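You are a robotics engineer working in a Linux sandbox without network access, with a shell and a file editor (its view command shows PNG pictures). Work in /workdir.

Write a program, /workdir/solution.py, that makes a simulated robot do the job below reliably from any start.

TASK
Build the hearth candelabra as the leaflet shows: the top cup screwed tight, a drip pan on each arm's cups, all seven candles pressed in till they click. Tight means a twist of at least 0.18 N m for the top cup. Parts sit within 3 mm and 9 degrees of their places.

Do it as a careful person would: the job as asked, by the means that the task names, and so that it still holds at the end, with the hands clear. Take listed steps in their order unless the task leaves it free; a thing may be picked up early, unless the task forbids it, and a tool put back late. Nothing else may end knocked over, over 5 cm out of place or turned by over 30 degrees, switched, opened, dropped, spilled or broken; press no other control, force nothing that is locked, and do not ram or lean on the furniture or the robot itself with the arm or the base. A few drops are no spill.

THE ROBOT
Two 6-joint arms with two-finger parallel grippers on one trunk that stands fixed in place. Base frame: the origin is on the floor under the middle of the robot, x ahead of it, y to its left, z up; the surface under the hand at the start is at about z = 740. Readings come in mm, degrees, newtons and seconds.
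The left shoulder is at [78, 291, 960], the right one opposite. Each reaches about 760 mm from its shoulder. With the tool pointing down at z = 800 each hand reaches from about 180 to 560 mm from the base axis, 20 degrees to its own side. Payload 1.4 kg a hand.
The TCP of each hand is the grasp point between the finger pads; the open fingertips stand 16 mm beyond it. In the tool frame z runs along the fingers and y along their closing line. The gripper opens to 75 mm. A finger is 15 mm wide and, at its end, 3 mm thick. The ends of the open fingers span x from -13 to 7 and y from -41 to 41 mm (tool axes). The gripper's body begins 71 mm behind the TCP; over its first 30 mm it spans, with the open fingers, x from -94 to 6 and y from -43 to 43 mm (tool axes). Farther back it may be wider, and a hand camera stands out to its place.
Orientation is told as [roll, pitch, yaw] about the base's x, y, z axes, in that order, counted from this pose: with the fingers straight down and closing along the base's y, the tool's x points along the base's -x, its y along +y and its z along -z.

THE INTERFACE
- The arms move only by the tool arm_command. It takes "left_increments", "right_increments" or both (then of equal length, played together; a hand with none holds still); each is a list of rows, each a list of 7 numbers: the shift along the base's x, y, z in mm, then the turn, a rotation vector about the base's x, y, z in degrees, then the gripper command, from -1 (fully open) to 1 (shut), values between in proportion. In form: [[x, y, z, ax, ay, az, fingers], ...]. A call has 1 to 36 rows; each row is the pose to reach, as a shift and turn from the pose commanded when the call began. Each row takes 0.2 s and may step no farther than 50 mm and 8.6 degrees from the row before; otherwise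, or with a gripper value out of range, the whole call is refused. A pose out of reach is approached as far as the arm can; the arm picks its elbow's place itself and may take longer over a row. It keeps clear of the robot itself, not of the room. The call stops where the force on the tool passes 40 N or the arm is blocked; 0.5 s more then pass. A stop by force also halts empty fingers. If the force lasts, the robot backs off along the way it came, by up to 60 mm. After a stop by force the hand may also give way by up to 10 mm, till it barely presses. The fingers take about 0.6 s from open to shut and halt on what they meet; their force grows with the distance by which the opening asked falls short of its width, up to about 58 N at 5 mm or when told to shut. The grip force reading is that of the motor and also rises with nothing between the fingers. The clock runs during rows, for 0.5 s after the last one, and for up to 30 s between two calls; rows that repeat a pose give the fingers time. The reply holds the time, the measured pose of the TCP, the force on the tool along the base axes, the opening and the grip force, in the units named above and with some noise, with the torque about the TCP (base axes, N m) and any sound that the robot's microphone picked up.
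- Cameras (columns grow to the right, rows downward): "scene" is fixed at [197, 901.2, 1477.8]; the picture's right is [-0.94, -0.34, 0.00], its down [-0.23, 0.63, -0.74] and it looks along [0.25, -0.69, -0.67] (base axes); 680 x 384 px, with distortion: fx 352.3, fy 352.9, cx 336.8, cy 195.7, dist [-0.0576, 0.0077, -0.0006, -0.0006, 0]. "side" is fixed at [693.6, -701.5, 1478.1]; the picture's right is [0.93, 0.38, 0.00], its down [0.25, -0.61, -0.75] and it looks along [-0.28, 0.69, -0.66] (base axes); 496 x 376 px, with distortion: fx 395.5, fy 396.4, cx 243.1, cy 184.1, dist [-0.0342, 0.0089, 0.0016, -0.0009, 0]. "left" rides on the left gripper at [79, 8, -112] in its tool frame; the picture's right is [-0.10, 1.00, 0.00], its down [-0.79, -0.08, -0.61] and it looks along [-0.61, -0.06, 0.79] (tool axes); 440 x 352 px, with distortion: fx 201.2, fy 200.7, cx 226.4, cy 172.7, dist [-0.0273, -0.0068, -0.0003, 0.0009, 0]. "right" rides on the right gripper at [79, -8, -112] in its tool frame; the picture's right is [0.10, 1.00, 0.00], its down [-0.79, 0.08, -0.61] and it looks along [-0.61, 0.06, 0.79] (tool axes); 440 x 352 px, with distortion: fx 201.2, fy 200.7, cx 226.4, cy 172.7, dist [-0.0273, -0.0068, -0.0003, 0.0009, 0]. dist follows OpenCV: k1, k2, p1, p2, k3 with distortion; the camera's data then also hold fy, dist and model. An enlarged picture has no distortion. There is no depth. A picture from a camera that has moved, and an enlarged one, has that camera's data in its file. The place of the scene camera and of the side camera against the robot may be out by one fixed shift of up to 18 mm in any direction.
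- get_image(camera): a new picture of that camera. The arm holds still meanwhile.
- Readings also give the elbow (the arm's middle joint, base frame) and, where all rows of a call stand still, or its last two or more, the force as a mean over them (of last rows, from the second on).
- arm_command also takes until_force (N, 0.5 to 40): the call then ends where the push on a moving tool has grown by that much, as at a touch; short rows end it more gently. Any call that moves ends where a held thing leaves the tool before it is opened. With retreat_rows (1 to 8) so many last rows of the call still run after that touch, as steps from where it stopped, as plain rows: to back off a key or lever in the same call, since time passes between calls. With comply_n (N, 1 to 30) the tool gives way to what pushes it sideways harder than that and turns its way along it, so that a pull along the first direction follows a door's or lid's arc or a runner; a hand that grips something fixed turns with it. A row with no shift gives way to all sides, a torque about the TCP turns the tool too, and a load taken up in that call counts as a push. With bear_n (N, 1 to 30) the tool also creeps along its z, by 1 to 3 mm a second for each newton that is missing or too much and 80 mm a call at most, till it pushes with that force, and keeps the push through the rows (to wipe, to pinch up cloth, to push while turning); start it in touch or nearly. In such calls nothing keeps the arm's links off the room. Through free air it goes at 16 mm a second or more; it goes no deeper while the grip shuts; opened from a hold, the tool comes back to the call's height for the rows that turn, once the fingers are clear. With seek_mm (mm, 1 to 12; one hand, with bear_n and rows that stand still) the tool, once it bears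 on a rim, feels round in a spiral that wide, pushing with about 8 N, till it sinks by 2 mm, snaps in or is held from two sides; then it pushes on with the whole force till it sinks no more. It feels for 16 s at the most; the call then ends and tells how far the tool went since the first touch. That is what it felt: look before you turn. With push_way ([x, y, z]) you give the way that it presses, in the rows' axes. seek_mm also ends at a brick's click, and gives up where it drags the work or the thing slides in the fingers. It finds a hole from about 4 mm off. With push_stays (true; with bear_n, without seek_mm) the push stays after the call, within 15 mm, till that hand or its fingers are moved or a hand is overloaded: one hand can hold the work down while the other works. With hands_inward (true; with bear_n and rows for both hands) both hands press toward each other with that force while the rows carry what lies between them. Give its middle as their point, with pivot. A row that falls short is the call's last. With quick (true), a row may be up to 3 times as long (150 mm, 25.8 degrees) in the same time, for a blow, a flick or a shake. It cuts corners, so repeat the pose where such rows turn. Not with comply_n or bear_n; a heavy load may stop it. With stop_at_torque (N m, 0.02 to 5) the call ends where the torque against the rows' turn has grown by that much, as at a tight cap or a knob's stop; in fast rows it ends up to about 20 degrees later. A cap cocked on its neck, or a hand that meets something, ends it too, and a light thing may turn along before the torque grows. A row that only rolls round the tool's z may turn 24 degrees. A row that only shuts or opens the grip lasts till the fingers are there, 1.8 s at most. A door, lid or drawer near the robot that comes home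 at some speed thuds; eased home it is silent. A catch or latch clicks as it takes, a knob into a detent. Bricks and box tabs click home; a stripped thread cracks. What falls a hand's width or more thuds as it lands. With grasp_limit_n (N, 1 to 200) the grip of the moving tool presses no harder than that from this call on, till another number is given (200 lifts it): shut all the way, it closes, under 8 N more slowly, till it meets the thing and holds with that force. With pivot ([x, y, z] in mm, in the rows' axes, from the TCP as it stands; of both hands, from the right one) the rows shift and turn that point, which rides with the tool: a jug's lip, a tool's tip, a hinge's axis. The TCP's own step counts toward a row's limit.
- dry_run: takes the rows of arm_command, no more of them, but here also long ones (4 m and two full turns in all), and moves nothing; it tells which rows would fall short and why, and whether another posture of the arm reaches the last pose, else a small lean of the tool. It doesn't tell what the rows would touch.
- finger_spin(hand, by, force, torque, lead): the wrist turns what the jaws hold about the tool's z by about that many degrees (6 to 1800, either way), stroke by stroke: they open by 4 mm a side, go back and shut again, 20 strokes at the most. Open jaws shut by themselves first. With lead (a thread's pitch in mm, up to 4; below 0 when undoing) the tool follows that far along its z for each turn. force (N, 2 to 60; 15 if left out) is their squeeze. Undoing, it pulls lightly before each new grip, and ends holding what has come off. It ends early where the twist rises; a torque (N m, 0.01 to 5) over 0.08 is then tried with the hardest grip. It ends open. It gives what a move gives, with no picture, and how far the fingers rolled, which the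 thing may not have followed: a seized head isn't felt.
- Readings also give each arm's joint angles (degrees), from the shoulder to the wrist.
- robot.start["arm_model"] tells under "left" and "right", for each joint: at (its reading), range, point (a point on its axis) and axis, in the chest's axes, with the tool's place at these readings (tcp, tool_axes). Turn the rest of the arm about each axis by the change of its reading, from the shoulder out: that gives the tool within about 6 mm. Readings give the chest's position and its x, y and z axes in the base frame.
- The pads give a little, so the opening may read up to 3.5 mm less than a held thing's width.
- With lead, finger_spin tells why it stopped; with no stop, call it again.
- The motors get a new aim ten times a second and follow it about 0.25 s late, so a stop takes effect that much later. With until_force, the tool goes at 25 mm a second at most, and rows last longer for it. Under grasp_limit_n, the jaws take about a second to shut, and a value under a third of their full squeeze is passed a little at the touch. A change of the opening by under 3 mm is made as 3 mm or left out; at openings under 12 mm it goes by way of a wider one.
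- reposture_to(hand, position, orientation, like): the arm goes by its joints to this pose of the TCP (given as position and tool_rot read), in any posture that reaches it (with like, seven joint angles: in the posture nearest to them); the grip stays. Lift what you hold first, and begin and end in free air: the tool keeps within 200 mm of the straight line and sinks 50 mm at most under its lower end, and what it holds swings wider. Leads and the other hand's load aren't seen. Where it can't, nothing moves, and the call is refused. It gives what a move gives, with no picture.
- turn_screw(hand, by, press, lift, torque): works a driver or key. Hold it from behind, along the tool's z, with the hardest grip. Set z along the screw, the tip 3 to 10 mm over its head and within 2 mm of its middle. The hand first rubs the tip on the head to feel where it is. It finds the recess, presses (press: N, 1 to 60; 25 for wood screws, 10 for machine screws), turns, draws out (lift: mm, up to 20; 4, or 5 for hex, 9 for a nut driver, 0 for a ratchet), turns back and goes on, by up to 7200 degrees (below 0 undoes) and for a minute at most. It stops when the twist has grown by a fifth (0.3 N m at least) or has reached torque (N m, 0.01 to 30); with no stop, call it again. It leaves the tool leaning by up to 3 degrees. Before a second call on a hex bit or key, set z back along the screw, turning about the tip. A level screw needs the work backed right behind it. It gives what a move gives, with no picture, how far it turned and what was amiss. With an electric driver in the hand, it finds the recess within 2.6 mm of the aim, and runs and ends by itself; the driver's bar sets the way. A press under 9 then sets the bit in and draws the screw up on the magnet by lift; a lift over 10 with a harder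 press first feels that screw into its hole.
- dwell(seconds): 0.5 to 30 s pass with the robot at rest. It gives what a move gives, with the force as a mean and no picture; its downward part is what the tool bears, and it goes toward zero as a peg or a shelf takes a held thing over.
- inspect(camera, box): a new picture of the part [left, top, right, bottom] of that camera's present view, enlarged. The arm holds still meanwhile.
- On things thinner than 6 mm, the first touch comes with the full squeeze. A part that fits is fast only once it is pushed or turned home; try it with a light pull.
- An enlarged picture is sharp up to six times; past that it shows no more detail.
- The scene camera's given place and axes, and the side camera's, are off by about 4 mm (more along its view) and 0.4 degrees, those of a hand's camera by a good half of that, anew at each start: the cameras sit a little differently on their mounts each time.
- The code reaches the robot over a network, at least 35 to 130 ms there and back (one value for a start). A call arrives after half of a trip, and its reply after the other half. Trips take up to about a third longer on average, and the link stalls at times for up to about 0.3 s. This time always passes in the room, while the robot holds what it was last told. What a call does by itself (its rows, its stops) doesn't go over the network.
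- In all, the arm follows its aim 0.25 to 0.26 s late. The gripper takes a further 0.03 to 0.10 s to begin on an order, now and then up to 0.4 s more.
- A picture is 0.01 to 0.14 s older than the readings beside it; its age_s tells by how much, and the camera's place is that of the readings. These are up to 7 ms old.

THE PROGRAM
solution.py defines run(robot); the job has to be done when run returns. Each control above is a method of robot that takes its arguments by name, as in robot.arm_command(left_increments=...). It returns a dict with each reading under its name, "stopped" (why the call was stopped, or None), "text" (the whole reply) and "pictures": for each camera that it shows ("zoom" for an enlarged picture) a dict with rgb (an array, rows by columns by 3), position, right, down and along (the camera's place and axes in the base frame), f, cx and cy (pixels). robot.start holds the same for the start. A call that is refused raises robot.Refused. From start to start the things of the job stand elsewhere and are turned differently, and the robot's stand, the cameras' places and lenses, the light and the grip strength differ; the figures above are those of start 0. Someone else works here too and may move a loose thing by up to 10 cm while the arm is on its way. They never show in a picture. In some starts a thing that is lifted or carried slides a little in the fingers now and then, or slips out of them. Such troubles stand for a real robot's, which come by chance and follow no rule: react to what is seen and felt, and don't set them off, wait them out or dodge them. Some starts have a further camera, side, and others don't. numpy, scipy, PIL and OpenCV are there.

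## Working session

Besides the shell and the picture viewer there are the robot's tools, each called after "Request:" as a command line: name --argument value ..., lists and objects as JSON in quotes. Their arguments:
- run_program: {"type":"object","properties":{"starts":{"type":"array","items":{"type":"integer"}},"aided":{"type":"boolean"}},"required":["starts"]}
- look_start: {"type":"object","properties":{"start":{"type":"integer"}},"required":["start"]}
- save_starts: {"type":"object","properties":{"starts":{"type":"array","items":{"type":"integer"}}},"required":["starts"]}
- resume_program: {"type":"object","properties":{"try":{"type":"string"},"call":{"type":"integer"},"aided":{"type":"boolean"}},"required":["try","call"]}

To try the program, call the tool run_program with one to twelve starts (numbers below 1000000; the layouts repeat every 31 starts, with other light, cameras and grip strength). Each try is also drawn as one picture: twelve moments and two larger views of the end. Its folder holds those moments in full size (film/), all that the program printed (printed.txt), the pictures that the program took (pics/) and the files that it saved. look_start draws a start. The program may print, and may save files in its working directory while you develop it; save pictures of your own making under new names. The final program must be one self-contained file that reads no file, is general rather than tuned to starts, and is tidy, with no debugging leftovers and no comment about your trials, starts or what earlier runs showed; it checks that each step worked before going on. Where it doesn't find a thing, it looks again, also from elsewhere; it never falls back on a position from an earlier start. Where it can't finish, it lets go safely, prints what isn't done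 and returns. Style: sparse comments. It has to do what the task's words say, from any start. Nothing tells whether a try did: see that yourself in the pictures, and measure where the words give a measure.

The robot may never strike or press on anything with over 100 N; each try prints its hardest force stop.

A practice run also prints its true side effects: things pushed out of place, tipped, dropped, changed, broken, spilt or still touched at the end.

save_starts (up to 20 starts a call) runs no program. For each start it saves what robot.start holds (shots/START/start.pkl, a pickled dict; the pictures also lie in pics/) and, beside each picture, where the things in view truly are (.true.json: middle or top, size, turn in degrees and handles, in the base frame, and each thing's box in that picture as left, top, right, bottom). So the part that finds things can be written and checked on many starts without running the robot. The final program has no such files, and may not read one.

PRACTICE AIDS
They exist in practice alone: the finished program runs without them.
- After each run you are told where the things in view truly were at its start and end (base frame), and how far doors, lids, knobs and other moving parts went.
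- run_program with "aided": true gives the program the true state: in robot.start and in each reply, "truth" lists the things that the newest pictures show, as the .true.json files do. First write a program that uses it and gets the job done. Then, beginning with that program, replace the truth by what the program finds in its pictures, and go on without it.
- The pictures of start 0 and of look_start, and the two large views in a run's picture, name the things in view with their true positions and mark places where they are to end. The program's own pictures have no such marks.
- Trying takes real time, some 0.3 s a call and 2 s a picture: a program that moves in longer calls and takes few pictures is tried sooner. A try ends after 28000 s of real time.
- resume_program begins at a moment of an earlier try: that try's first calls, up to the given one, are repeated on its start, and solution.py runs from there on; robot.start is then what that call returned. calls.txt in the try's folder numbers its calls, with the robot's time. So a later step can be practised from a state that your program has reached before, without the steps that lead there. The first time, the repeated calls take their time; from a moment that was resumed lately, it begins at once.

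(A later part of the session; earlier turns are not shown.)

```bash
cd /workdir && wc -l src/*.py exp/*.py tmp/*.py && cat src/a_geom.py src/b_shapes.py
```

```text
   133 src/a_geom.py
   116 src/b_shapes.py
   170 src/c_vision.py
   105 src/d_parts.py
    94 src/e_belief.py
   162 src/f_hand.py
    90 src/g_space.py
   255 src/h_bench.py
   100 exp/dev_base.py
    44 exp/e0_base.py
    24 exp/e1.py
    45 exp/e2.py
    16 exp/e3.py
    40 exp/e4.py
    23 exp/e5.py
    21 exp/e6.py
    24 exp/e7.py
    15 exp/e8.py
     9 tmp/c1.py
    39 tmp/cal.py
     8 tmp/calls.py
    21 tmp/dev.py
    26 tmp/dims.py
    23 tmp/fake.py
    22 tmp/fits.py
    16 tmp/kin0.py
    25 tmp/models.py
    13 tmp/mont.py
    13 tmp/sheet.py
    16 tmp/t1.py
    43 tmp/t2.py
    38 tmp/t3.py
    23 tmp/t4.py
    15 tmp/t5.py
    26 tmp/t6.py
    39 tmp/t7.py
    56 tmp/t8.py
    16 tmp/truth.py
  1964 total
import functools
import itertools
import math

import cv2
import numpy as np
from scipy.sparse.csgraph import dijkstra
from scipy.spatial import ConvexHull
from scipy.spatial.transform import Rotation

UP = np.array([0.0, 0.0, 1.0])
TOOL_DOWN = np.diag([-1.0, 1.0, -1.0])
SIDE = {"left": 1.0, "right": -1.0}


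def vec(*values):
    return np.array(values, float)


def unit(v):
    return v / (np.linalg.norm(v) + 1e-12)


def wrap(angle, period=360.0):
    return (angle + period / 2) % period - period / 2


def turn(rotvec):
    """Rotation matrix of a rotation vector in degrees."""
    return cv2.Rodrigues(np.radians(np.asarray(rotvec, float)))[0]


def rotvec_of(R):
    return np.degrees(Rotation.from_matrix(R).as_rotvec())


def about(axis, angle):
    c, s = math.cos(math.radians(angle)), math.sin(math.radians(angle))
    if axis == "x":
        return np.array([[1, 0, 0], [0, c, -s], [0, s, c]])
    if axis == "y":
        return np.array([[c, 0, s], [0, 1, 0], [-s, 0, c]])
    return np.array([[c, -s, 0], [s, c, 0], [0, 0, 1]])


def heading(angle):
    return vec(math.cos(math.radians(angle)), math.sin(math.radians(angle)), 0)


def bearing(v):
    return math.degrees(math.atan2(v[1], v[0]))


def align(a, b):
    """The smallest rotation that takes direction a to direction b."""
    axis = np.cross(a, b)
    return turn(unit(axis) * math.degrees(math.atan2(np.linalg.norm(axis), a @ b)))


def pose(p, R=np.eye(3)):
    T = np.eye(4)
    T[:3, :3], T[:3, 3] = R, p
    return T


def inv(T):
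    return pose(-T[:3, :3].T @ T[:3, 3], T[:3, :3].T)


def apply(T, points):
    return np.asarray(points) @ T[:3, :3].T + T[:3, 3]


def shifted(T, by):
    return pose(T[:3, 3] + by, T[:3, :3])


def tool_pose(p, yaw, lean):
    """Closing line level; the fingers lean towards the bearing `yaw`, with the camera behind them."""
    return pose(p, about("z", yaw) @ about("y", -lean) @ TOOL_DOWN)


# ---------------------------------------------------------------- arm kinematics

JOINT_RANGE = np.array([[-148, 148], [-88, 118], [2, 175], [-88, 88], [-88, 88], [-118, 118]], float)
UPPER_ARM, FOREARM, FOREARM_RISE = 264.0, math.hypot(245, 60), math.degrees(math.atan2(60, 245))
WRIST_LINK, WRIST_TO_TCP = 74.0, vec(44.0, 0.0, 166.3)


def shoulder(side):
    return vec(60.0, 300.0 * SIDE[side], 960.0)


def links(side, q):
    """Origins and axes of the six joints, and the tool pose."""
    R1 = about("z", q[0])
    p2 = shoulder(side) + 20 * R1[:, 0]
    p3 = p2 + R1 @ about("y", q[1]) @ vec(0, 0, UPPER_ARM)
    p4 = p3 + R1 @ about("y", q[1] + q[2] - 90) @ vec(245, 0, 60)
    R4 = R1 @ about("y", q[1] + q[2] + q[3] - 180)
    p5 = p4 - WRIST_LINK * R4[:, 2]
    R5 = R4 @ about("x", q[4])
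    R = R5 @ about("z", q[5]) @ TOOL_DOWN
    origins = np.array([shoulder(side), p2, p3, p4, p5, p5])
    axes = np.array([UP, R1[:, 1], R1[:, 1], R1[:, 1], R4[:, 0], R5[:, 2]])
    return origins, axes, pose(p5 + R @ WRIST_TO_TCP, R)


def joints_for(side, T):
    """Joint angles that give the tool pose, or None where it is out of reach."""
    wrist = T[:3, 3] - T[:3, :3] @ WRIST_TO_TCP - shoulder(side)
    az = bearing(wrist)
    M = about("z", -az) @ T[:3, :3] @ TOOL_DOWN
    pitch = math.degrees(math.atan2(M[0, 2], M[2, 2]))
    swing = -math.degrees(math.asin(max(-1.0, min(1.0, M[1, 2]))))
    roll = math.degrees(math.atan2(M[1, 0], M[1, 1]))
    r = math.hypot(wrist[0], wrist[1]) - 20 + WRIST_LINK * math.sin(math.radians(pitch))
    z = wrist[2] + WRIST_LINK * math.cos(math.radians(pitch))
    d = math.hypot(r, z)
    if not 60 < d < UPPER_ARM + FOREARM - 0.5:
        return None
    inner = math.degrees(math.acos((UPPER_ARM ** 2 + d * d - FOREARM ** 2) / (2 * UPPER_ARM * d)))
    elbow = math.degrees(math.acos((UPPER_ARM ** 2 + FOREARM ** 2 - d * d) / (2 * UPPER_ARM * FOREARM)))
    q2 = math.degrees(math.atan2(r, z)) - inner
    q3 = 180 - elbow + FOREARM_RISE
    return vec(az, q2, q3, pitch + 180 - q2 - q3, swing, roll)


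def joint_margin(q):
    """Degrees left to the nearest joint stop or to the stretched elbow."""
    if q is None:
        return -90.0
    return min((q - JOINT_RANGE[:, 0]).min(), (JOINT_RANGE[:, 1] - q).min(), q[2] - FOREARM_RISE - 12)
# ---------------------------------------------------------------- shapes of the parts

HEX_NORMALS = np.array([heading(a)[:2] for a in (0, 60, 120)])


class Turned:
    """A solid given by its (radius, height) outline; round, or hexagonal with the radius taken to a flat."""

    def __init__(self, outline, x=0.0, hexagon=False, brass=False, plain=()):
        self.outline = np.array(outline, float)
        self.x, self.hexagon, self.brass, self.plain = x, hexagon, brass, plain
        self.top, self.bottom = self.outline[:, 1].max(), self.outline[:, 1].min()
        self.radius = self.outline[:, 0].max() * (1.155 if hexagon else 1.0)
        self.mask = np.zeros((int((self.top - self.bottom) * 10) + 9, int(self.radius * 10) + 9), np.uint8)
        corners = np.round((self.outline - [0, self.bottom]) * 10 + [0, 4]).astype(np.int32)
        cv2.fillPoly(self.mask, [corners], 1)
        self.mask = cv2.erode(self.mask, np.ones((5, 5), np.uint8)) > 0

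    def contains(self, p):
        xy = p[..., :2] - [self.x, 0]
        r = np.abs(xy @ HEX_NORMALS.T).max(-1) if self.hexagon else np.hypot(xy[..., 0], xy[..., 1])
        rows = np.clip((p[..., 2] - self.bottom) * 10 + 4.5, 0, self.mask.shape[0] - 1).astype(int)
        return self.mask[rows, np.minimum(r * 10 + 0.5, self.mask.shape[1] - 1).astype(int)]

    def bounds(self):
        return vec(self.x - self.radius, -self.radius, self.bottom), vec(self.x + self.radius, self.radius, self.top)

    def ring(self, r, z, n):
        a = np.radians(30 + 60 * np.arange(6)) if self.hexagon else np.arange(n) * 2 * np.pi / n
        r = r * (1.1547 if self.hexagon else 1.0)
        return np.c_[self.x + r * np.cos(a), r * np.sin(a), np.full(len(a), z)]

    def edges(self, eye, step):
        """Points and tangents of the creases and of the outline as seen from `eye`."""
        out = []
        view = eye - [self.x, 0, 0]
        for i, (r, z) in enumerate(self.outline):
            r1, z1 = self.outline[(i + 1) % len(self.outline)]
            if r > 0 and i not in self.plain:
                ring = self.ring(r, z, max(12, int(6.3 * r / step)))
                if self.hexagon:
                    out += [segment(a, b, step) for a, b in zip(ring, np.roll(ring, 1, 0))]
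                else:
                    out.append(np.c_[ring, -ring[:, 1] / r, (ring[:, 0] - self.x) / r, 0 * ring[:, 0]])
            if min(r, r1) <= 0 or z1 - z < 2.5:
                continue
            if self.hexagon:
                out += [segment(a, b, step) for a, b in zip(self.ring(r, z, 6), self.ring(r1, z1, 6))]
                continue
            c = (r + (r1 - r) / (z1 - z) * (view[2] - z)) / max(math.hypot(view[0], view[1]), 1e-6)
            if abs(c) < 1:
                for sign in (-1, 1):
                    d = heading(bearing(view) + sign * math.degrees(math.acos(c)))
                    out.append(segment(d * r + [self.x, 0, z], d * r1 + [self.x, 0, z1], step))
        return out

    def hulls(self):
        """Convex pieces that together cover the solid."""
        pairs = zip(self.outline, np.roll(self.outline, -1, 0))
        return [np.r_[self.ring(*a, 24), self.ring(*b, 24)] for a, b in pairs if b[1] > a[1]]


class Convex:
    """The hull of some corners, with the lines that show as edges."""

    brass = False

    def __init__(self, corners, lines=()):
        self.corners, self.lines = np.array(corners, float), [np.array(line, float) for line in lines]
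        self.planes = np.unique(ConvexHull(self.corners).equations.round(4), axis=0)

    def contains(self, p):
        return (p @ self.planes[:, :3].T + self.planes[:, 3] < -0.2).all(-1)

    def bounds(self):
        return self.corners.min(0), self.corners.max(0)

    def edges(self, eye, step):
        return [segment(a, b, step) for line in self.lines for a, b in zip(line, line[1:])]

    def hulls(self):
        return [self.corners]


def block(xs, ys, zs, sharp=""):
    """A box whose edges along the axes named in `sharp` show."""
    corners = np.array(list(itertools.product(xs, ys, zs)), float)
    pairs = [(a, b) for a, b in itertools.combinations(corners, 2) if (a != b).sum() == 1]
    return Convex(corners, [(a, b) for a, b in pairs if "xyz"[np.argmax(a != b)] in sharp])


def segment(a, b, step):
    n = max(2, int(np.linalg.norm(b - a) / step))
    t = (np.arange(n)[:, None] + 0.5) / n
    return np.c_[a + t * (b - a), np.tile(unit(b - a), (n, 1))]


def hidden(points, eye, solids, T=np.eye(4)):
    """Which of the points are behind the solids (at pose T) when seen from `eye`."""
    to_local = inv(T)
    points, eye = apply(to_local, points), apply(to_local, eye)
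    rays = eye - points
    length = np.linalg.norm(rays, axis=1)
    rays = rays / length[:, None]
    out = np.zeros(len(points), bool)
    safe = np.where(np.abs(rays) < 1e-9, 1e-9, rays)
    for solid in solids:
        low, high = solid.bounds()
        a, b = (low - points) / safe, (high - points) / safe
        enter = np.maximum(np.minimum(a, b).max(1), 0.3)
        leave = np.minimum(np.maximum(a, b).min(1), length)
        k = np.flatnonzero((leave > enter) & ~out)
        if len(k):
            t = enter[k, None] + (leave - enter)[k, None] * np.linspace(0, 1, 40) ** 1.6
            out[k] = solid.contains(points[k, None] + t[..., None] * rays[k, None]).any(1)
    return out
```

```bash
cd /workdir && cat src/c_vision.py src/d_parts.py
```

```text
# ---------------------------------------------------------------- pictures and model fitting

class Picture:
    """An undistorted picture with the camera pose `T` (x right, y down, z along the view)."""

    def __init__(self, data):
        self.f, self.centre = float(data["f"]), vec(data["cx"], data["cy"])
        self.rgb = np.asarray(data["rgb"])
        self.size = vec(self.rgb.shape[1], self.rgb.shape[0])
        if data.get("dist") is not None:
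            K = np.array([[self.f, 0, self.centre[0]], [0, data.get("fy", self.f), self.centre[1]], [0, 0, 1]])
            square = np.array([[self.f, 0, self.centre[0]], [0, self.f, self.centre[1]], [0, 0, 1]])
            self.rgb = cv2.undistort(self.rgb, K, np.array(data["dist"], float), None, square)
        u, _, vt = np.linalg.svd(np.array([data["right"], data["down"], data["along"]], float).T)
        self.T = pose(data["position"], u @ vt)
        self.image = self.rgb.astype(np.float32)
        self.smooth = cv2.GaussianBlur(self.image, (0, 0), 0.8)
        self.level = cv2.GaussianBlur(self.image.mean(2), (0, 0), 4) + 25

    @property
    def eye(self):
        return self.T[:3, 3]

    def project(self, points):
        p = (np.asarray(points) - self.eye) @ self.T[:3, :3]
        return self.centre + self.f * p[..., :2] / np.maximum(p[..., 2:], 1.0)

    def ray(self, pixel):
        p = (np.asarray(pixel, float) - self.centre) / self.f
        return np.concatenate([p, np.ones_like(p[..., :1])], -1) @ self.T[:3, :3].T

    def on_level(self, pixel, z):
        d = self.ray(pixel)
        return self.eye + d * (z - self.eye[2]) / np.minimum(d[..., 2:], -1e-3)

    def sees(self, points, margin=3.0):
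        uv = self.project(points)
        ahead = (np.asarray(points) - self.eye) @ self.T[:3, 2] > 10
        return ahead & ((uv > margin) & (uv < self.size - 1 - margin)).all(-1)

    def scale(self, point):
        """Pixels per millimetre at a point."""
        return self.f / max((point - self.eye) @ self.T[:3, 2], 20.0)


def sample(image, uv):
    uv = uv.astype(np.float32)
    return cv2.remap(image, uv[..., 0], uv[..., 1], cv2.INTER_LINEAR, borderMode=cv2.BORDER_REPLICATE)


def visible_edges(pic, solids, T, blockers=(), spacing=5.0):
    """Edge points and tangents, in the part's own frame, that the picture can show."""
    eye = apply(inv(T), pic.eye)
    centre = apply(T, np.mean([sum(s.bounds()) / 2 for s in solids], 0))
    step = spacing / pic.scale(centre)
    E = np.concatenate([e for s in solids for e in s.edges(eye, step)])
    E = E[pic.sees(apply(T, E[:, :3]))]
    E = E[~hidden(E[:, :3], eye, solids)]
    for other, where in blockers:
        E = E[~hidden(apply(T, E[:, :3]), pic.eye, other, where)]
    return E


def in_picture(pic, E, T):
    P = apply(T, E[:, :3])
    uv = pic.project(P)
    t = pic.project(P + 0.05 * E[:, 3:] @ T[:3, :3].T) - uv
    t /= np.linalg.norm(t, axis=1, keepdims=True) + 1e-12
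    return P, uv, t[:, ::-1] * [1, -1]


def edge_offsets(pic, uv, normal, reach):
    """For each point, how far along its normal the nearest clear edge lies, and how clear it is."""
    s = np.arange(-math.ceil(reach) - 2, math.ceil(reach) + 2.1, 0.5)
    line = uv[:, None] + s[None, :, None] * normal[:, None]
    along = (normal[:, ::-1] * [1, -1])[:, None]
    profile = sum(sample(pic.smooth, line + k * along) for k in (-2, 0, 2)) / 3
    slope = np.linalg.norm(profile[:, 2:] - profile[:, :-2], axis=2) / sample(pic.level, uv[:, None])
    s = s[1:-1]
    peak = (slope[:, 1:-1] >= slope[:, :-2]) & (slope[:, 1:-1] > slope[:, 2:]) & (np.abs(s[1:-1]) <= reach)
    merit = peak * slope[:, 1:-1] / (slope[:, 1:-1] + 0.08) * np.exp(-(s[1:-1] / reach) ** 2)
    i, k = np.arange(len(uv)), merit.argmax(1) + 1
    a, b, c = slope[i, k - 1], slope[i, k], slope[i, k + 1]
    offset = s[k] + 0.25 * np.clip((c - a) / np.maximum(2 * b - a - c, 1e-9), -1, 1)
    return offset, (merit.max(1) > 0) * b * b / (b * b + 0.05 ** 2)


class Fit:
    """A fitted pose; `support` is the share of the expected edges that the picture shows."""

    def __init__(self, T, support=0.0, count=0, information=np.zeros((6, 6))):
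        self.T, self.support, self.count, self.information = T, support, count, information


def displaced(T, pivot, twist):
    """The pose shifted, and turned about its own point `pivot`."""
    at = apply(T, pivot)
    return pose(at + twist[:3], turn(twist[3:])) @ pose(-at) @ T


def twist_to(T, pivot, other):
    return np.r_[apply(other, pivot) - apply(T, pivot), rotvec_of(other[:3, :3] @ T[:3, :3].T)]


def refine(pic, solids, T, pivot, prior, stiffness, blockers=(), reaches=(8, 6, 4, 3, 2, 2, 1.5)):
    """Moves a pose till the model's edges lie on the picture's, while a spring draws it to the prior."""
    for n, reach in enumerate(reaches):
        if n in (0, 3):
            E = visible_edges(pic, solids, T, blockers)
            if len(E) < 20:
                return Fit(T)
        P, uv, normal = in_picture(pic, E, T)
        offset, clear = edge_offsets(pic, uv, normal, reach)
        depth = (P - pic.eye) @ pic.T[:3, 2]
        pull = np.c_[normal * pic.f, -(normal * (uv - pic.centre)).sum(1)] / depth[:, None] @ pic.T[:3, :3].T
        J = np.c_[pull, np.radians(np.cross(P - apply(T, pivot), pull))]
        back, step = twist_to(T, pivot, prior), np.zeros(6)
        for width in (reach, reach * 0.6, reach * 0.4):
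            weight = clear / (1 + ((offset - J @ step) / width) ** 2) ** 2 / (reach * reach)
            information = J.T @ (J * weight[:, None])
            step = np.linalg.solve(information + stiffness, J.T @ (weight * offset) + stiffness @ back)
        T = displaced(T, pivot, step)
    return Fit(T, float((clear * (np.abs(offset - J @ step) < 1.0)).mean()), len(E), information)


def edge_field(pic, shrink):
    """Edge direction (as a doubled angle) weighted by how clear the edge is."""
    image = cv2.resize(pic.image, None, fx=1 / shrink, fy=1 / shrink, interpolation=cv2.INTER_AREA)
    level = cv2.resize(pic.level, image.shape[1::-1], interpolation=cv2.INTER_AREA)[..., None]
    gx, gy = (cv2.Sobel(image, cv2.CV_32F, *d, ksize=3) / (8 * level) for d in ((1, 0), (0, 1)))
    field = np.dstack([(gx * gx - gy * gy).sum(2), 2 * (gx * gy).sum(2)])
    return cv2.GaussianBlur(field / (np.linalg.norm(field, axis=2, keepdims=True) + 0.05 ** 2), (0, 0), 0.7)


def search(pic, solids, guesses, reach, blockers=(), shrink=2):
    """Slides each guessed pose up to `reach` mm across the view; gives (score, pose), the best first."""
    field = edge_field(pic, shrink)
    found = []
    for T in guesses:
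        E = visible_edges(pic, solids, T, blockers, 2.5 * shrink)
        if len(E) < 12:
            continue
        P, uv, n = in_picture(pic, E, T)
        middle = P.mean(0)
        span = int(min(reach * pic.scale(middle) / shrink, 150)) + 1
        at = np.round((uv + 0.5) / shrink - 0.5).astype(int)
        low, high = at.min(0), at.max(0) + 1
        template = np.zeros((high[1] - low[1], high[0] - low[0], 2), np.float32)
        np.add.at(template, (at[:, 1] - low[1], at[:, 0] - low[0]), np.c_[n[:, 0] ** 2 - n[:, 1] ** 2, 2 * n.prod(1)])
        padded = np.pad(field, ((span + 2, span + 2), (span + 2, span + 2), (0, 0)))
        window = padded[low[1] + 2:high[1] + 2 * span + 2, low[0] + 2:high[0] + 2 * span + 2]
        _, score, _, where = cv2.minMaxLoc(cv2.matchTemplate(window, template, cv2.TM_CCORR))
        new = unit(pic.ray(pic.project(middle) + (vec(*where) - span) * shrink))
        moved = pic.eye + new * np.linalg.norm(middle - pic.eye) - middle
        found.append((score / (len(E) + 10), shifted(T, moved)))
    return sorted(found, key=lambda item: -item[0])


def locate(pic, solids, T, pivot, spread, blockers=(), is_round=False):
    """The best fit of a model that is expected at pose T; `spread` is the covariance of that at the pivot."""
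    axis = np.r_[0, 0, 0, T[:3, 2]] * is_round
    flat = np.eye(6) - np.outer(axis, axis)
    spread = flat @ spread @ flat + np.diag(vec(0.5, 0.5, 0.5, 0.2, 0.2, 0.2) ** 2)
    view = unit(apply(T, pivot) - pic.eye)
    errors = 1.2 * np.random.default_rng(0).multivariate_normal(np.zeros(6), spread, 12)
    guesses = [displaced(T, pivot, np.r_[view * (view @ e[:3]), e[3:]]) for e in [np.zeros(6), *errors, *-errors]]
    found = search(pic, solids, guesses, 3.5 * math.sqrt(spread.diagonal()[:3].max()), blockers, 3)
    stiffness = np.linalg.inv(4 * spread)
    fits = [refine(pic, solids, start, pivot, T, stiffness, blockers) for _, start in found[:3]]
    return max(fits, key=lambda fit: fit.support, default=Fit(T))
# ---------------------------------------------------------------- the parts and the gripper

TABLE = 740.0
ROD_TOP, ROSETTE_TOP, SLEEVE_HEIGHT, HUB_HEIGHT = 174.0, 34.0, 28.0, 14.0
FLANGE_TOP, SOCKET_TOP, SOCKET_FLOOR = 16.0, 40.0, 18.0
CUP_TOP, CUP_FLOOR, CUP_RADIUS = 41.0, 19.0, 15.7
ARM_SPANS = {"long arm": 135.0, "medium arm": 105.0, "short arm": 75.0}
RACK_HOLES = [vec(52 * i - 78, 52 * j - 26, 6) for i in range(4) for j in range(2)]
ANY_SPIN = range(0, 360, 12)


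def socket_outline(top):
    return [(13, top - 0.5), (12.5, top), (11.25, top), (10.25, top - 1), (10.25, top - 22), (0, top - 22)]


def arm_solids(span):
    solids = [Turned([(7.2, 0), (13.5, 0), (13.5, HUB_HEIGHT), (7.2, HUB_HEIGHT)], hexagon=True)]
    for end in (-1, 1):
        solids += [block((end * 13.5, end * (span - 8)), (-6, 6), (0, 12), "x"),
                   Turned([(0, 0), (9, 0), (9, 14), (0, 14)], end * span, plain=(1, 2)),
                   Turned([(0, 14), (18, 14), (18, FLANGE_TOP), (0, FLANGE_TOP)], end * span),
                   Turned([(0, FLANGE_TOP), (13, FLANGE_TOP)] + socket_outline(SOCKET_TOP), end * span, brass=True)]
    return solids


def grasp(point, lean, depth, yaw=0.0, across=0.0):
    """The tool's pose on a part whose `point` lies `depth` mm beyond the TCP."""
    return tool_pose(point, yaw, lean) @ pose((-across, 0, -depth))


class Kind:
    """A sort of part: its shape, the spins about its z that leave it alike, and the ways to hold it."""

    def __init__(self, name, solids, spins=ANY_SPIN, width=0.0, weight=0.0, grasps=(), lying=0.0):
        self.name, self.solids, self.spins, self.round = name, solids, spins, spins is ANY_SPIN
        self.width, self.weight, self.grasps, self.lying = width, weight, grasps, lying
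        self.skin = np.concatenate([e[:, :3] for s in solids for e in s.edges(vec(1e4, 0, 0), 9.0)])
        self.middle = (self.skin.min(0) + self.skin.max(0)) / 2
        self.radius = np.hypot(self.skin[:, 0], self.skin[:, 1]).max()


FOOT = Kind("foot", [
    Turned([(0, 0), (67.3, 0), (70, 2.7), (70, 25.7), (0, 25.7)], plain=(1,)),
    Turned([(0, 25.7), (23.85, 25.7), (23.85, 27.5), (12, ROSETTE_TOP), (0, ROSETTE_TOP)], brass=True, plain=(3,)),
    Turned([(0, ROSETTE_TOP), (7, ROSETTE_TOP), (7, 153), (4.85, 159), (0, 159)], hexagon=True),
    Turned([(0, 159), (3.9, 159), (3.9, ROD_TOP - 1), (2.95, ROD_TOP), (0, ROD_TOP)])],
    range(0, 360, 60), 14, 14.0, [grasp((0, 0, 122), lean, 0, 30) for lean in range(0, 71, 5)])
SLEEVE = Kind("sleeve", [
    Turned([(8.5, 0), (12, 0), (12.5, 0.5), (12.5, 27.5), (12, SLEEVE_HEIGHT), (8.5, SLEEVE_HEIGHT)], brass=True)],
    width=25, weight=0.6, grasps=[grasp((0, 0, 16), lean, 6) for lean in range(-30, 131, 5)], lying=12.5)
CUP = Kind("top cup", [
    Turned([(4.2, 0), (15.2, 0), (15.7, 0.5), (15.7, 16.5), (15.2, 17), (13, 17)] + socket_outline(CUP_TOP)
           + [(0, 17), (4.2, 17)], brass=True)],
    width=31, weight=1.3, grasps=[grasp((0, 0, 12), lean, 8) for lean in range(-60, 131, 5)], lying=15.7)
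PAN = Kind("drip pan", [
    Turned([(13.7, 0), (25.2, 0), (26, 0.8), (26, 10), (24.45, 10), (22.5, 7.5), (17, 7.5), (15.5, 9), (13.7, 9)],
           brass=True)],
    width=52, weight=0.9, lying=26.0,
    grasps=[grasp((0, 0, 5), lean, 13, across=np.clip(lean / 10, -4, 4)) for lean in range(-30, 71, 5)])
CANDLE = Kind("candle", [Turned([(0, 0), (9, 0), (10, 1), (10, 83), (2, 89), (0, 89)])],
              width=20, weight=0.3, grasps=[grasp((0, 0, 66), lean, 2) for lean in range(-30, 131, 5)], lying=10.0)
ARMS = [Kind(name, arm_solids(span), (0, 180), 12, 1.3 + span / 50,
             [grasp((x, 0, 9), lean, 10) for x in (-36, -28, 28, 36) for lean in range(-30, 41, 5)])
        for name, span in ARM_SPANS.items()]
RACK = Kind("rack", [block((-100, 100), (-48, 48), (0, 28), "xyz")], (0, 180))

# Sections of a finger: z, its back edge's x, and how far its inner and outer faces lie outside the opening.
FINGER = np.array([(16, -5, 0, 3), (2, -18, 0, 5.5), (-11, -29, 0, 7.6), (-39, -62, 1, 19.5), (-54, -99, 3, 27),
                   (-72, -99, 4.5, 31)], float)
FINGER_OUTLINE = [[(6, 3, 14.7), (6, 7.6, -11), (6, 19.85, -40.3)], [(6, 0.3, 15.7), (6, 2.5, 15.7)],
                  [(5.5, 0, 15.7), (-4.6, 0, 15.7), (-17.3, 0, 1.8), (-33, 0, -22.3)]]


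@functools.lru_cache(None)
def gripper_solids(width):
    """What of the gripper the hand camera sees; the fingers' outline holds at full opening."""
    solids = [block((-99, 9), (-width / 2 - 31, width / 2 + 31), (-190, -58))]
    for sign in (-1, 1):
        def place(points):
            return (np.array(points, float) + [0, width / 2, 0]) * [1, sign, 1]
        rings = [[(x, y, z) for x in (back, 6) for y in (inner, outer)] for z, back, inner, outer in FINGER]
        solids += [Convex(place(rings[0] + rings[1] + rings[2]), map(place, FINGER_OUTLINE)),
                   Convex(place(rings[2] + rings[3] + rings[4] + rings[5]))]
    return solids


@functools.lru_cache(None)
def gripper_spheres(side, width):
    """Centres (tool frame) and radii of spheres that cover the gripper with some room to spare."""
    balls = []
    for z in (16, 9, 2, -6, -14, -24, -34, -44, -54, -66):
        back, inner, outer = (np.interp(-z, -FINGER[:, 0], FINGER[:, k]) for k in (1, 2, 3))
        for x in np.linspace(back, 6, int((6 - back) / 11) + 2):
            balls += [(x, s * (width / 2 + y), z, max(0, -z / 25)) for s in (-1, 1) for y in (inner, outer)]
    balls += [(x, y, -81, 14) for x in np.linspace(-85, -3, 7) for y in np.linspace(-36, 36, 6)]
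    balls += [(-85, 0, -98, 22), (84, 8 * SIDE[side], -120, 21)] + [(-44, 0, z, 35) for z in range(-100, -170, -20)]
    balls += [(x, 8 * SIDE[side], -122, 10) for x in range(-10, 75, 10)]
    return np.array(balls, float)


def camera_mount(side):
    s = SIDE[side]
    u, _, vt = np.linalg.svd(np.array([[-0.0977 * s, 0.9952, 0], [-0.7871, -0.0773 * s, -0.612],
                                       [-0.609, -0.0598 * s, 0.7909]]).T)
    return pose((79.5, 7.8 * s, -112.2), u @ vt)
```

```bash
cd /workdir && cat src/e_belief.py src/f_hand.py src/g_space.py
```

```text
# ---------------------------------------------------------------- where things and hands really are

class Offsets:
    """Six estimated joint angles."""

    def __init__(self):
        self.value = np.zeros(6)

    def correct(self, error):
        self.value = self.value + error


class Frame:
    """An estimated pose T on a parent (a frame or a hand); its errors are a shift and a turn in the parent's axes."""

    def __init__(self, T, parent=None):
        self.T, self.parent = T, parent

    @property
    def pose(self):
        return self.T if self.parent is None else self.parent.pose @ self.T

    def correct(self, error):
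        self.T = pose(self.T[:3, 3] + error[:3], turn(error[3:]) @ self.T[:3, :3])

    def errors(self, point):
        """How the errors of each block shift and turn a point that rides on this frame."""
        R = np.eye(3) if self.parent is None else self.parent.pose[:3, :3]
        own = np.c_[np.r_[R, np.zeros((3, 3))], twists(self.pose[:3, 3], R.T, point)]
        return [(self, own)] + (self.parent.errors(point) if self.parent else [])


class Thing(Frame):
    def __init__(self, kind):
        super().__init__(np.eye(4))
        self.kind = kind

    @property
    def middle(self):
        return apply(self.pose, self.kind.middle)

    @property
    def upright(self):
        return self.pose[2, 2] > 0.95


def twists(origins, axes, point):
    """How a point shifts and turns for each degree about each of the axes."""
    return np.r_[np.radians(np.cross(axes, point - origins)).T, axes.T]


class Belief:
    """A Kalman filter over blocks of six numbers, each an Offsets or a Frame."""

    def __init__(self):
        self.blocks, self.covariance = [], np.zeros((0, 0))

    def span(self, block):
        if block not in self.blocks:
            self.blocks.append(block)
            self.covariance = np.pad(self.covariance, (0, 6))
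        first = 6 * self.blocks.index(block)
        return slice(first, first + 6)

    def doubt(self, block, sigma, keep=0.0):
        """Keeps only a share of what is known about a block, and adds fresh doubt."""
        span, keep = self.span(block), np.broadcast_to(keep, 6)
        self.covariance[span] *= keep[:, None]
        self.covariance[:, span] *= keep
        self.covariance[span, span] += np.diag(np.broadcast_to(sigma, 6) ** 2.0)

    def matrix(self, terms):
        spans = [self.span(block) for block, _ in terms]
        H = np.zeros((6, len(self.covariance)))
        for span, (_, J) in zip(spans, terms):
            H[:, span] += J
        return H

    def spread(self, terms):
        H = self.matrix(terms)
        return H @ self.covariance @ H.T

    def update(self, terms, innovation, information, gate=np.inf):
        """Takes a measurement in, unless it is more surprising than `gate` allows."""
        H = self.matrix(terms)
        across = self.covariance @ H.T
        weight = np.linalg.solve(information @ H @ across + np.eye(6), information)
        if innovation @ weight @ innovation > gate:
            return False
        self.covariance -= across @ weight @ across.T
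        self.covariance = (self.covariance + self.covariance.T) / 2
        for block, error in zip(self.blocks, (across @ weight @ innovation).reshape(-1, 6)):
            block.correct(error)
        return True
# ---------------------------------------------------------------- one arm with its gripper and camera

FRICTION = vec(0.42, 1.6, 1.45, 1.6, 1.25, 0.72)
SAG = vec(0, 0.25, 0.15, 0.1, 0, 0)
STIFFNESS = vec(1300, 1300, 1300, 175, 175, 175)
SHAKE = FRICTION * [1, 1, -1, 1, 1, 1]
PLAY = vec(0.15, 0.15, 0.15, 0.25, 0.25, 0.25)


def reading(reply, side):
    R = Rotation.from_euler("xyz", reply[side + "_tool_rot"], degrees=True).as_matrix()
    return pose(reply[side + "_position"], R @ TOOL_DOWN)


def swings(first, last, count):
    return np.repeat(np.linspace(first, last, count) * (-1.0) ** np.arange(count), 2)


class Hand:
    """Poses are in the table's frame; `q` holds the joint angles as the motors read them."""

    def __init__(self, robot, belief, side):
        self.robot, self.belief, self.side = robot, belief, side
        self.offsets, self.play = Offsets(), Offsets()
        self.base, self.camera = Frame(pose(shoulder(side))), Frame(camera_mount(side), self)
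        belief.doubt(self.offsets, vec(0.3, 1, 1, 3, 2, 3))
        belief.doubt(self.play, PLAY)
        belief.doubt(self.base, vec(8, 8, 8, 0.6, 0.6, 0.5))
        belief.doubt(self.camera, vec(2.5, 2.5, 2.5, 0.2, 0.2, 0.2))
        self.command = reading(robot.start, side)
        self.q = joints_for(side, self.command)
        self.width, self.opening, self.held = robot.start[side + "_gripper_width"], 75.0, None
        self.bias, self.reply = np.zeros(6), robot.start
        self.lens = robot.start["pictures"][side]

    # -- geometry

    @property
    def stand(self):
        return self.base.T @ pose(-shoulder(self.side))

    def links(self, q):
        origins, axes, T = links(self.side, q + self.offsets.value + self.play.value)
        stand = self.stand
        return apply(stand, origins), axes @ stand[:3, :3].T, stand @ T

    def joints(self, T):
        q = joints_for(self.side, inv(self.stand) @ T)
        return None if q is None else q - self.offsets.value - self.play.value

    @property
    def pose(self):
        return self.links(self.q)[2]

    def spheres(self, q, width, load=None):
        """Spheres (x, y, z, radius) round the gripper, wrist and forearm, and round points held in the tool frame."""
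        origins, axes, T = self.links(q)
        own = gripper_spheres(self.side, round(width))
        if load is not None:
            own = np.r_[own, np.c_[load, np.zeros(len(load))]]
        arm = [(*(origins[4] + k * axes[4]), 38) for k in (25, 55)]
        arm += [(*p, 42) for p in np.linspace(origins[4], origins[3], 3)]
        arm += [(*p, 45) for p in np.linspace(origins[3], origins[2], 7)[1:]]
        return np.r_[np.c_[apply(T, own[:, :3]), own[:, 3]], arm]

    def errors(self, point):
        joints = twists(*self.links(self.q)[:2], point)
        return [(self.offsets, joints), (self.play, joints)] + self.base.errors(point)

    # -- calls

    def take(self, reply):
        self.reply, self.width = reply, reply[self.side + "_gripper_width"]
        q = joints_for(self.side, reading(reply, self.side))
        keep = np.exp(-np.abs(q - self.q) / 8 - np.minimum(np.abs(q - self.q), 0.3))
        self.play.value = self.play.value * keep
        self.belief.doubt(self.play, PLAY * np.sqrt(1 - keep ** 2), keep)
        self.q = q

    def droop(self, q, weight):
        """How far the joints give to a downward load at the tool."""
        origins, axes, T = links(self.side, q)
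        return -weight * np.cross(axes, T[:3, 3] - origins)[:, 2] / STIFFNESS

    def send(self, aims, push=0.0, **options):
        """Plays joint aims as rows, allowing for the load and a downward push; False where the call is stopped."""
        weight = (self.held.kind.weight if self.held else 0.0) - push
        poses = [links(self.side, q - SAG - self.bias - self.droop(q, weight))[2] for q in aims]
        while poses:
            rows, start = [], self.command
            while poses and len(rows) < 36 and (not rows or np.linalg.norm(rows[-1][3:6]) < 150):
                self.command = poses.pop(0)
                rows.append([*map(float, self.command[:3, 3] - start[:3, 3]),
                             *map(float, rotvec_of(self.command[:3, :3] @ start[:3, :3].T)), 1 - self.opening / 37.5])
            self.take(self.robot.arm_command(**{self.side + "_increments": rows}, quick=True, **options))
            if self.reply["stopped"]:
                self.command = reading(self.reply, self.side)
                return False
        return True

    def resync(self):
        """Makes the commanded pose a known one; in free air only."""
        self.take(self.robot.reposture_to(hand=self.side, position=list(self.reply[self.side + "_position"]),
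                                          orientation=list(self.reply[self.side + "_tool_rot"])))

    def follow(self, path, rest=2, **options):
        """Runs along joint positions, leading each joint by its friction."""
        path = np.array([self.q, *path])
        lead = 0.82 * FRICTION * np.clip(np.diff(path, axis=0) / 0.02, -1, 1)
        aims = list(path[1:] + lead)
        return self.send(aims + [aims[-1]] * rest + [path[-1]], **options)

    def line(self, T, step=8.0):
        """Joint positions along the straight way to a pose, as far as the arm reaches."""
        start = self.pose
        shift, spin = T[:3, 3] - start[:3, 3], rotvec_of(T[:3, :3] @ start[:3, :3].T)
        count = int(max(np.linalg.norm(shift), 3 * np.linalg.norm(spin)) / step) + 1
        path = (self.joints(pose(start[:3, 3] + k * shift, turn(k * spin) @ start[:3, :3]))
                for k in np.arange(1, count + 1) / count)
        return list(itertools.takewhile(lambda q: joint_margin(q) > -2, path)) or [self.q]

    def slide(self, T, step=8.0, **options):
        return self.follow(self.line(T, step), **options)

    def settle(self, T, tolerance=1.0, tries=3):
        """Shakes the joints loose round a pose, ever less, so that friction leaves them close to it."""
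        for _ in range(tries):
            q = self.joints(T)
            self.send([q + k * SHAKE for k in swings(1.4, 0.6, 8)] + [q])
            self.bias += 0.5 * np.clip(self.q - q, -1.5, 1.5)
            if np.linalg.norm(self.pose[:3, 3] - T[:3, 3]) < tolerance:
                break

    def fingers(self, opening, **options):
        self.opening = float(np.clip(opening, 0, 75))
        rows = [[0, 0, 0, 0, 0, 0, 1 - self.opening / 37.5]] * 3
        self.take(self.robot.arm_command(**{self.side + "_increments": rows}, **options))

    # -- pictures

    def view(self):
        return self.placed(self.robot.get_image(camera=self.side)["pictures"][self.side])

    def zoom(self, points, margin):
        """An enlarged picture round some points, or None where they are out of view."""
        p = apply(inv(self.camera.pose), points)
        if p[:, 2].min() < 20:
            return None
        size = vec(*np.shape(self.lens["rgb"])[1::-1])
        uv = vec(self.lens["cx"], self.lens["cy"]) + self.lens["f"] * p[:, :2] / p[:, 2:]
        middle, room = (uv.min(0) + uv.max(0)) / 2, np.ptp(uv, axis=0) + 2 * margin * self.lens["f"] / p[:, 2].mean()
        if (middle < 0).any() or (middle > size).any():
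            return None
        room = size * np.clip((room / size).max(), 1 / 6, 0.995)
        corner = np.clip(middle - room / 2, 0, size - room - 0.5)
        reply = self.robot.inspect(camera=self.side, box=[float(v) for v in (*corner, *(corner + room))])
        return self.placed(reply["pictures"]["zoom"])

    def placed(self, data):
        pic = Picture(data)
        pic.T = self.camera.pose
        return pic
# ---------------------------------------------------------------- clearance and routes

FAR = 40.0
LEVER = vec(7, 7, 6, 4, 3.5, 2.2)


class Space:
    """Obstacles as boxes with rounded upright edges: (pose, half sizes, radius)."""

    def __init__(self, things, extra=()):
        self.boxes = list(extra)
        for thing in things:
            for solid in thing.kind.solids:
                low, high = solid.bounds()
                radius = solid.radius if isinstance(solid, Turned) else 0.0
                self.boxes.append((thing.pose @ pose((low + high) / 2), (high - low) / 2 - [radius, radius, 0], radius))
        self.middles = np.array([T[:3, 3] for T, _, _ in self.boxes])
        self.extents = np.array([np.abs(T[:3, :3]) @ (half + [r, r, 0]) for T, half, r in self.boxes]) + FAR

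    def clearance(self, spheres, table=TABLE):
        """The least gap for each set of spheres, given as sets by spheres by (x, y, z, radius)."""
        flat = spheres.reshape(-1, 4)
        gap = np.minimum(flat[:, 2] - flat[:, 3] - table, FAR)
        low, high = flat[:, :3] - flat[:, 3:], flat[:, :3] + flat[:, 3:]
        near = ((self.middles + self.extents > low.min(0)) & (self.middles - self.extents < high.max(0))).all(1)
        for i in np.flatnonzero(near):
            T, half, radius = self.boxes[i]
            k = np.flatnonzero(low[:, 2] < self.middles[i, 2] + self.extents[i, 2])
            d = np.abs((flat[k, :3] - T[:3, 3]) @ T[:3, :3]) - half
            side = np.hypot(np.maximum(d[:, 0], 0), np.maximum(d[:, 1], 0)) + np.minimum(np.maximum(d[:, 0], d[:, 1]), 0)
            side, above = side - radius, d[:, 2]
            distance = np.hypot(np.maximum(side, 0), np.maximum(above, 0)) + np.minimum(np.maximum(side, above), 0)
            gap[k] = np.minimum(gap[k], distance - flat[k, 3])
        return gap.reshape(spheres.shape[:-1]).min(-1)


def between(a, b, step):
    """Joint positions after a up to b, about `step` mm apart at the tool."""
    count = int(np.linalg.norm((b - a) * LEVER) / step) + 1
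    return list(a + (b - a) * np.arange(1, count + 1)[:, None] / count)


def waypoints(hand, ends, count, rng):
    poses = []
    for T in ends:
        poses += [shifted(T, UP * rise) @ pose((0, 0, -back))
                  for rise, back in ((25, 0), (60, 0), (120, 0), (200, 0), (0, 50), (30, 110))]
    for _ in range(count):
        k = rng.choice([0, 1, rng.random()])
        p = ends[0][:3, 3] * (1 - k) + ends[1][:3, 3] * k + rng.normal(0, 70, 3)
        p[2] = rng.uniform(TABLE + 90, TABLE + 360)
        R = ends[round(k)][:3, :3]
        if rng.random() < 0.6:
            R = tool_pose(p, bearing(p - shoulder(hand.side)) + rng.normal(0, 35), rng.uniform(0, 70))[:3, :3]
        poses.append(pose(p, R))
    return [q for q in map(hand.joints, poses) if joint_margin(q) > 4]


def route(hand, goal, space, margin):
    """Joint positions that lead to the goal and keep the margin, except close to both ends; None if there are none."""
    load = apply(hand.held.T, hand.held.kind.skin) if hand.held else None
    width = max(hand.width, hand.opening)
    ends = np.array([hand.spheres(q, width, load) for q in (hand.q, goal)])
    at_ends = space.clearance(ends) - 1.5

    def free(qs):
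        spheres = np.array([hand.spheres(q, width, load) for q in qs])
        away = np.linalg.norm(spheres[:, None, :4, :3] - ends[:, :4, :3], axis=3).max(2)
        return space.clearance(spheres) > np.minimum(margin, (at_ends + 0.2 * np.maximum(away - 25, 0)).min(1))

    rng = np.random.default_rng(0)
    for count in (30, 150):
        extra = waypoints(hand, [hand.pose, hand.links(goal)[2]], count, rng)
        nodes = np.array([hand.q, goal] + [q for q, ok in zip(extra, free(extra + [goal])) if ok])
        cost, checked = np.linalg.norm((nodes[:, None] - nodes) * LEVER, axis=2) + 30, set()
        for _ in range(10 * count):
            before = dijkstra(cost, indices=1, return_predecessors=True)[1]
            if before[0] < 0:
                break
            chain = [0]
            while chain[-1] != 1:
                chain.append(before[chain[-1]])
            for a, b in zip(chain, chain[1:]):
                if (a, b) not in checked and not free(between(nodes[a], nodes[b], 14)).all():
                    cost[a, b] = cost[b, a] = 0
                    break
                checked.add((a, b))
            else:
                return nodes[chain]
    return None
```

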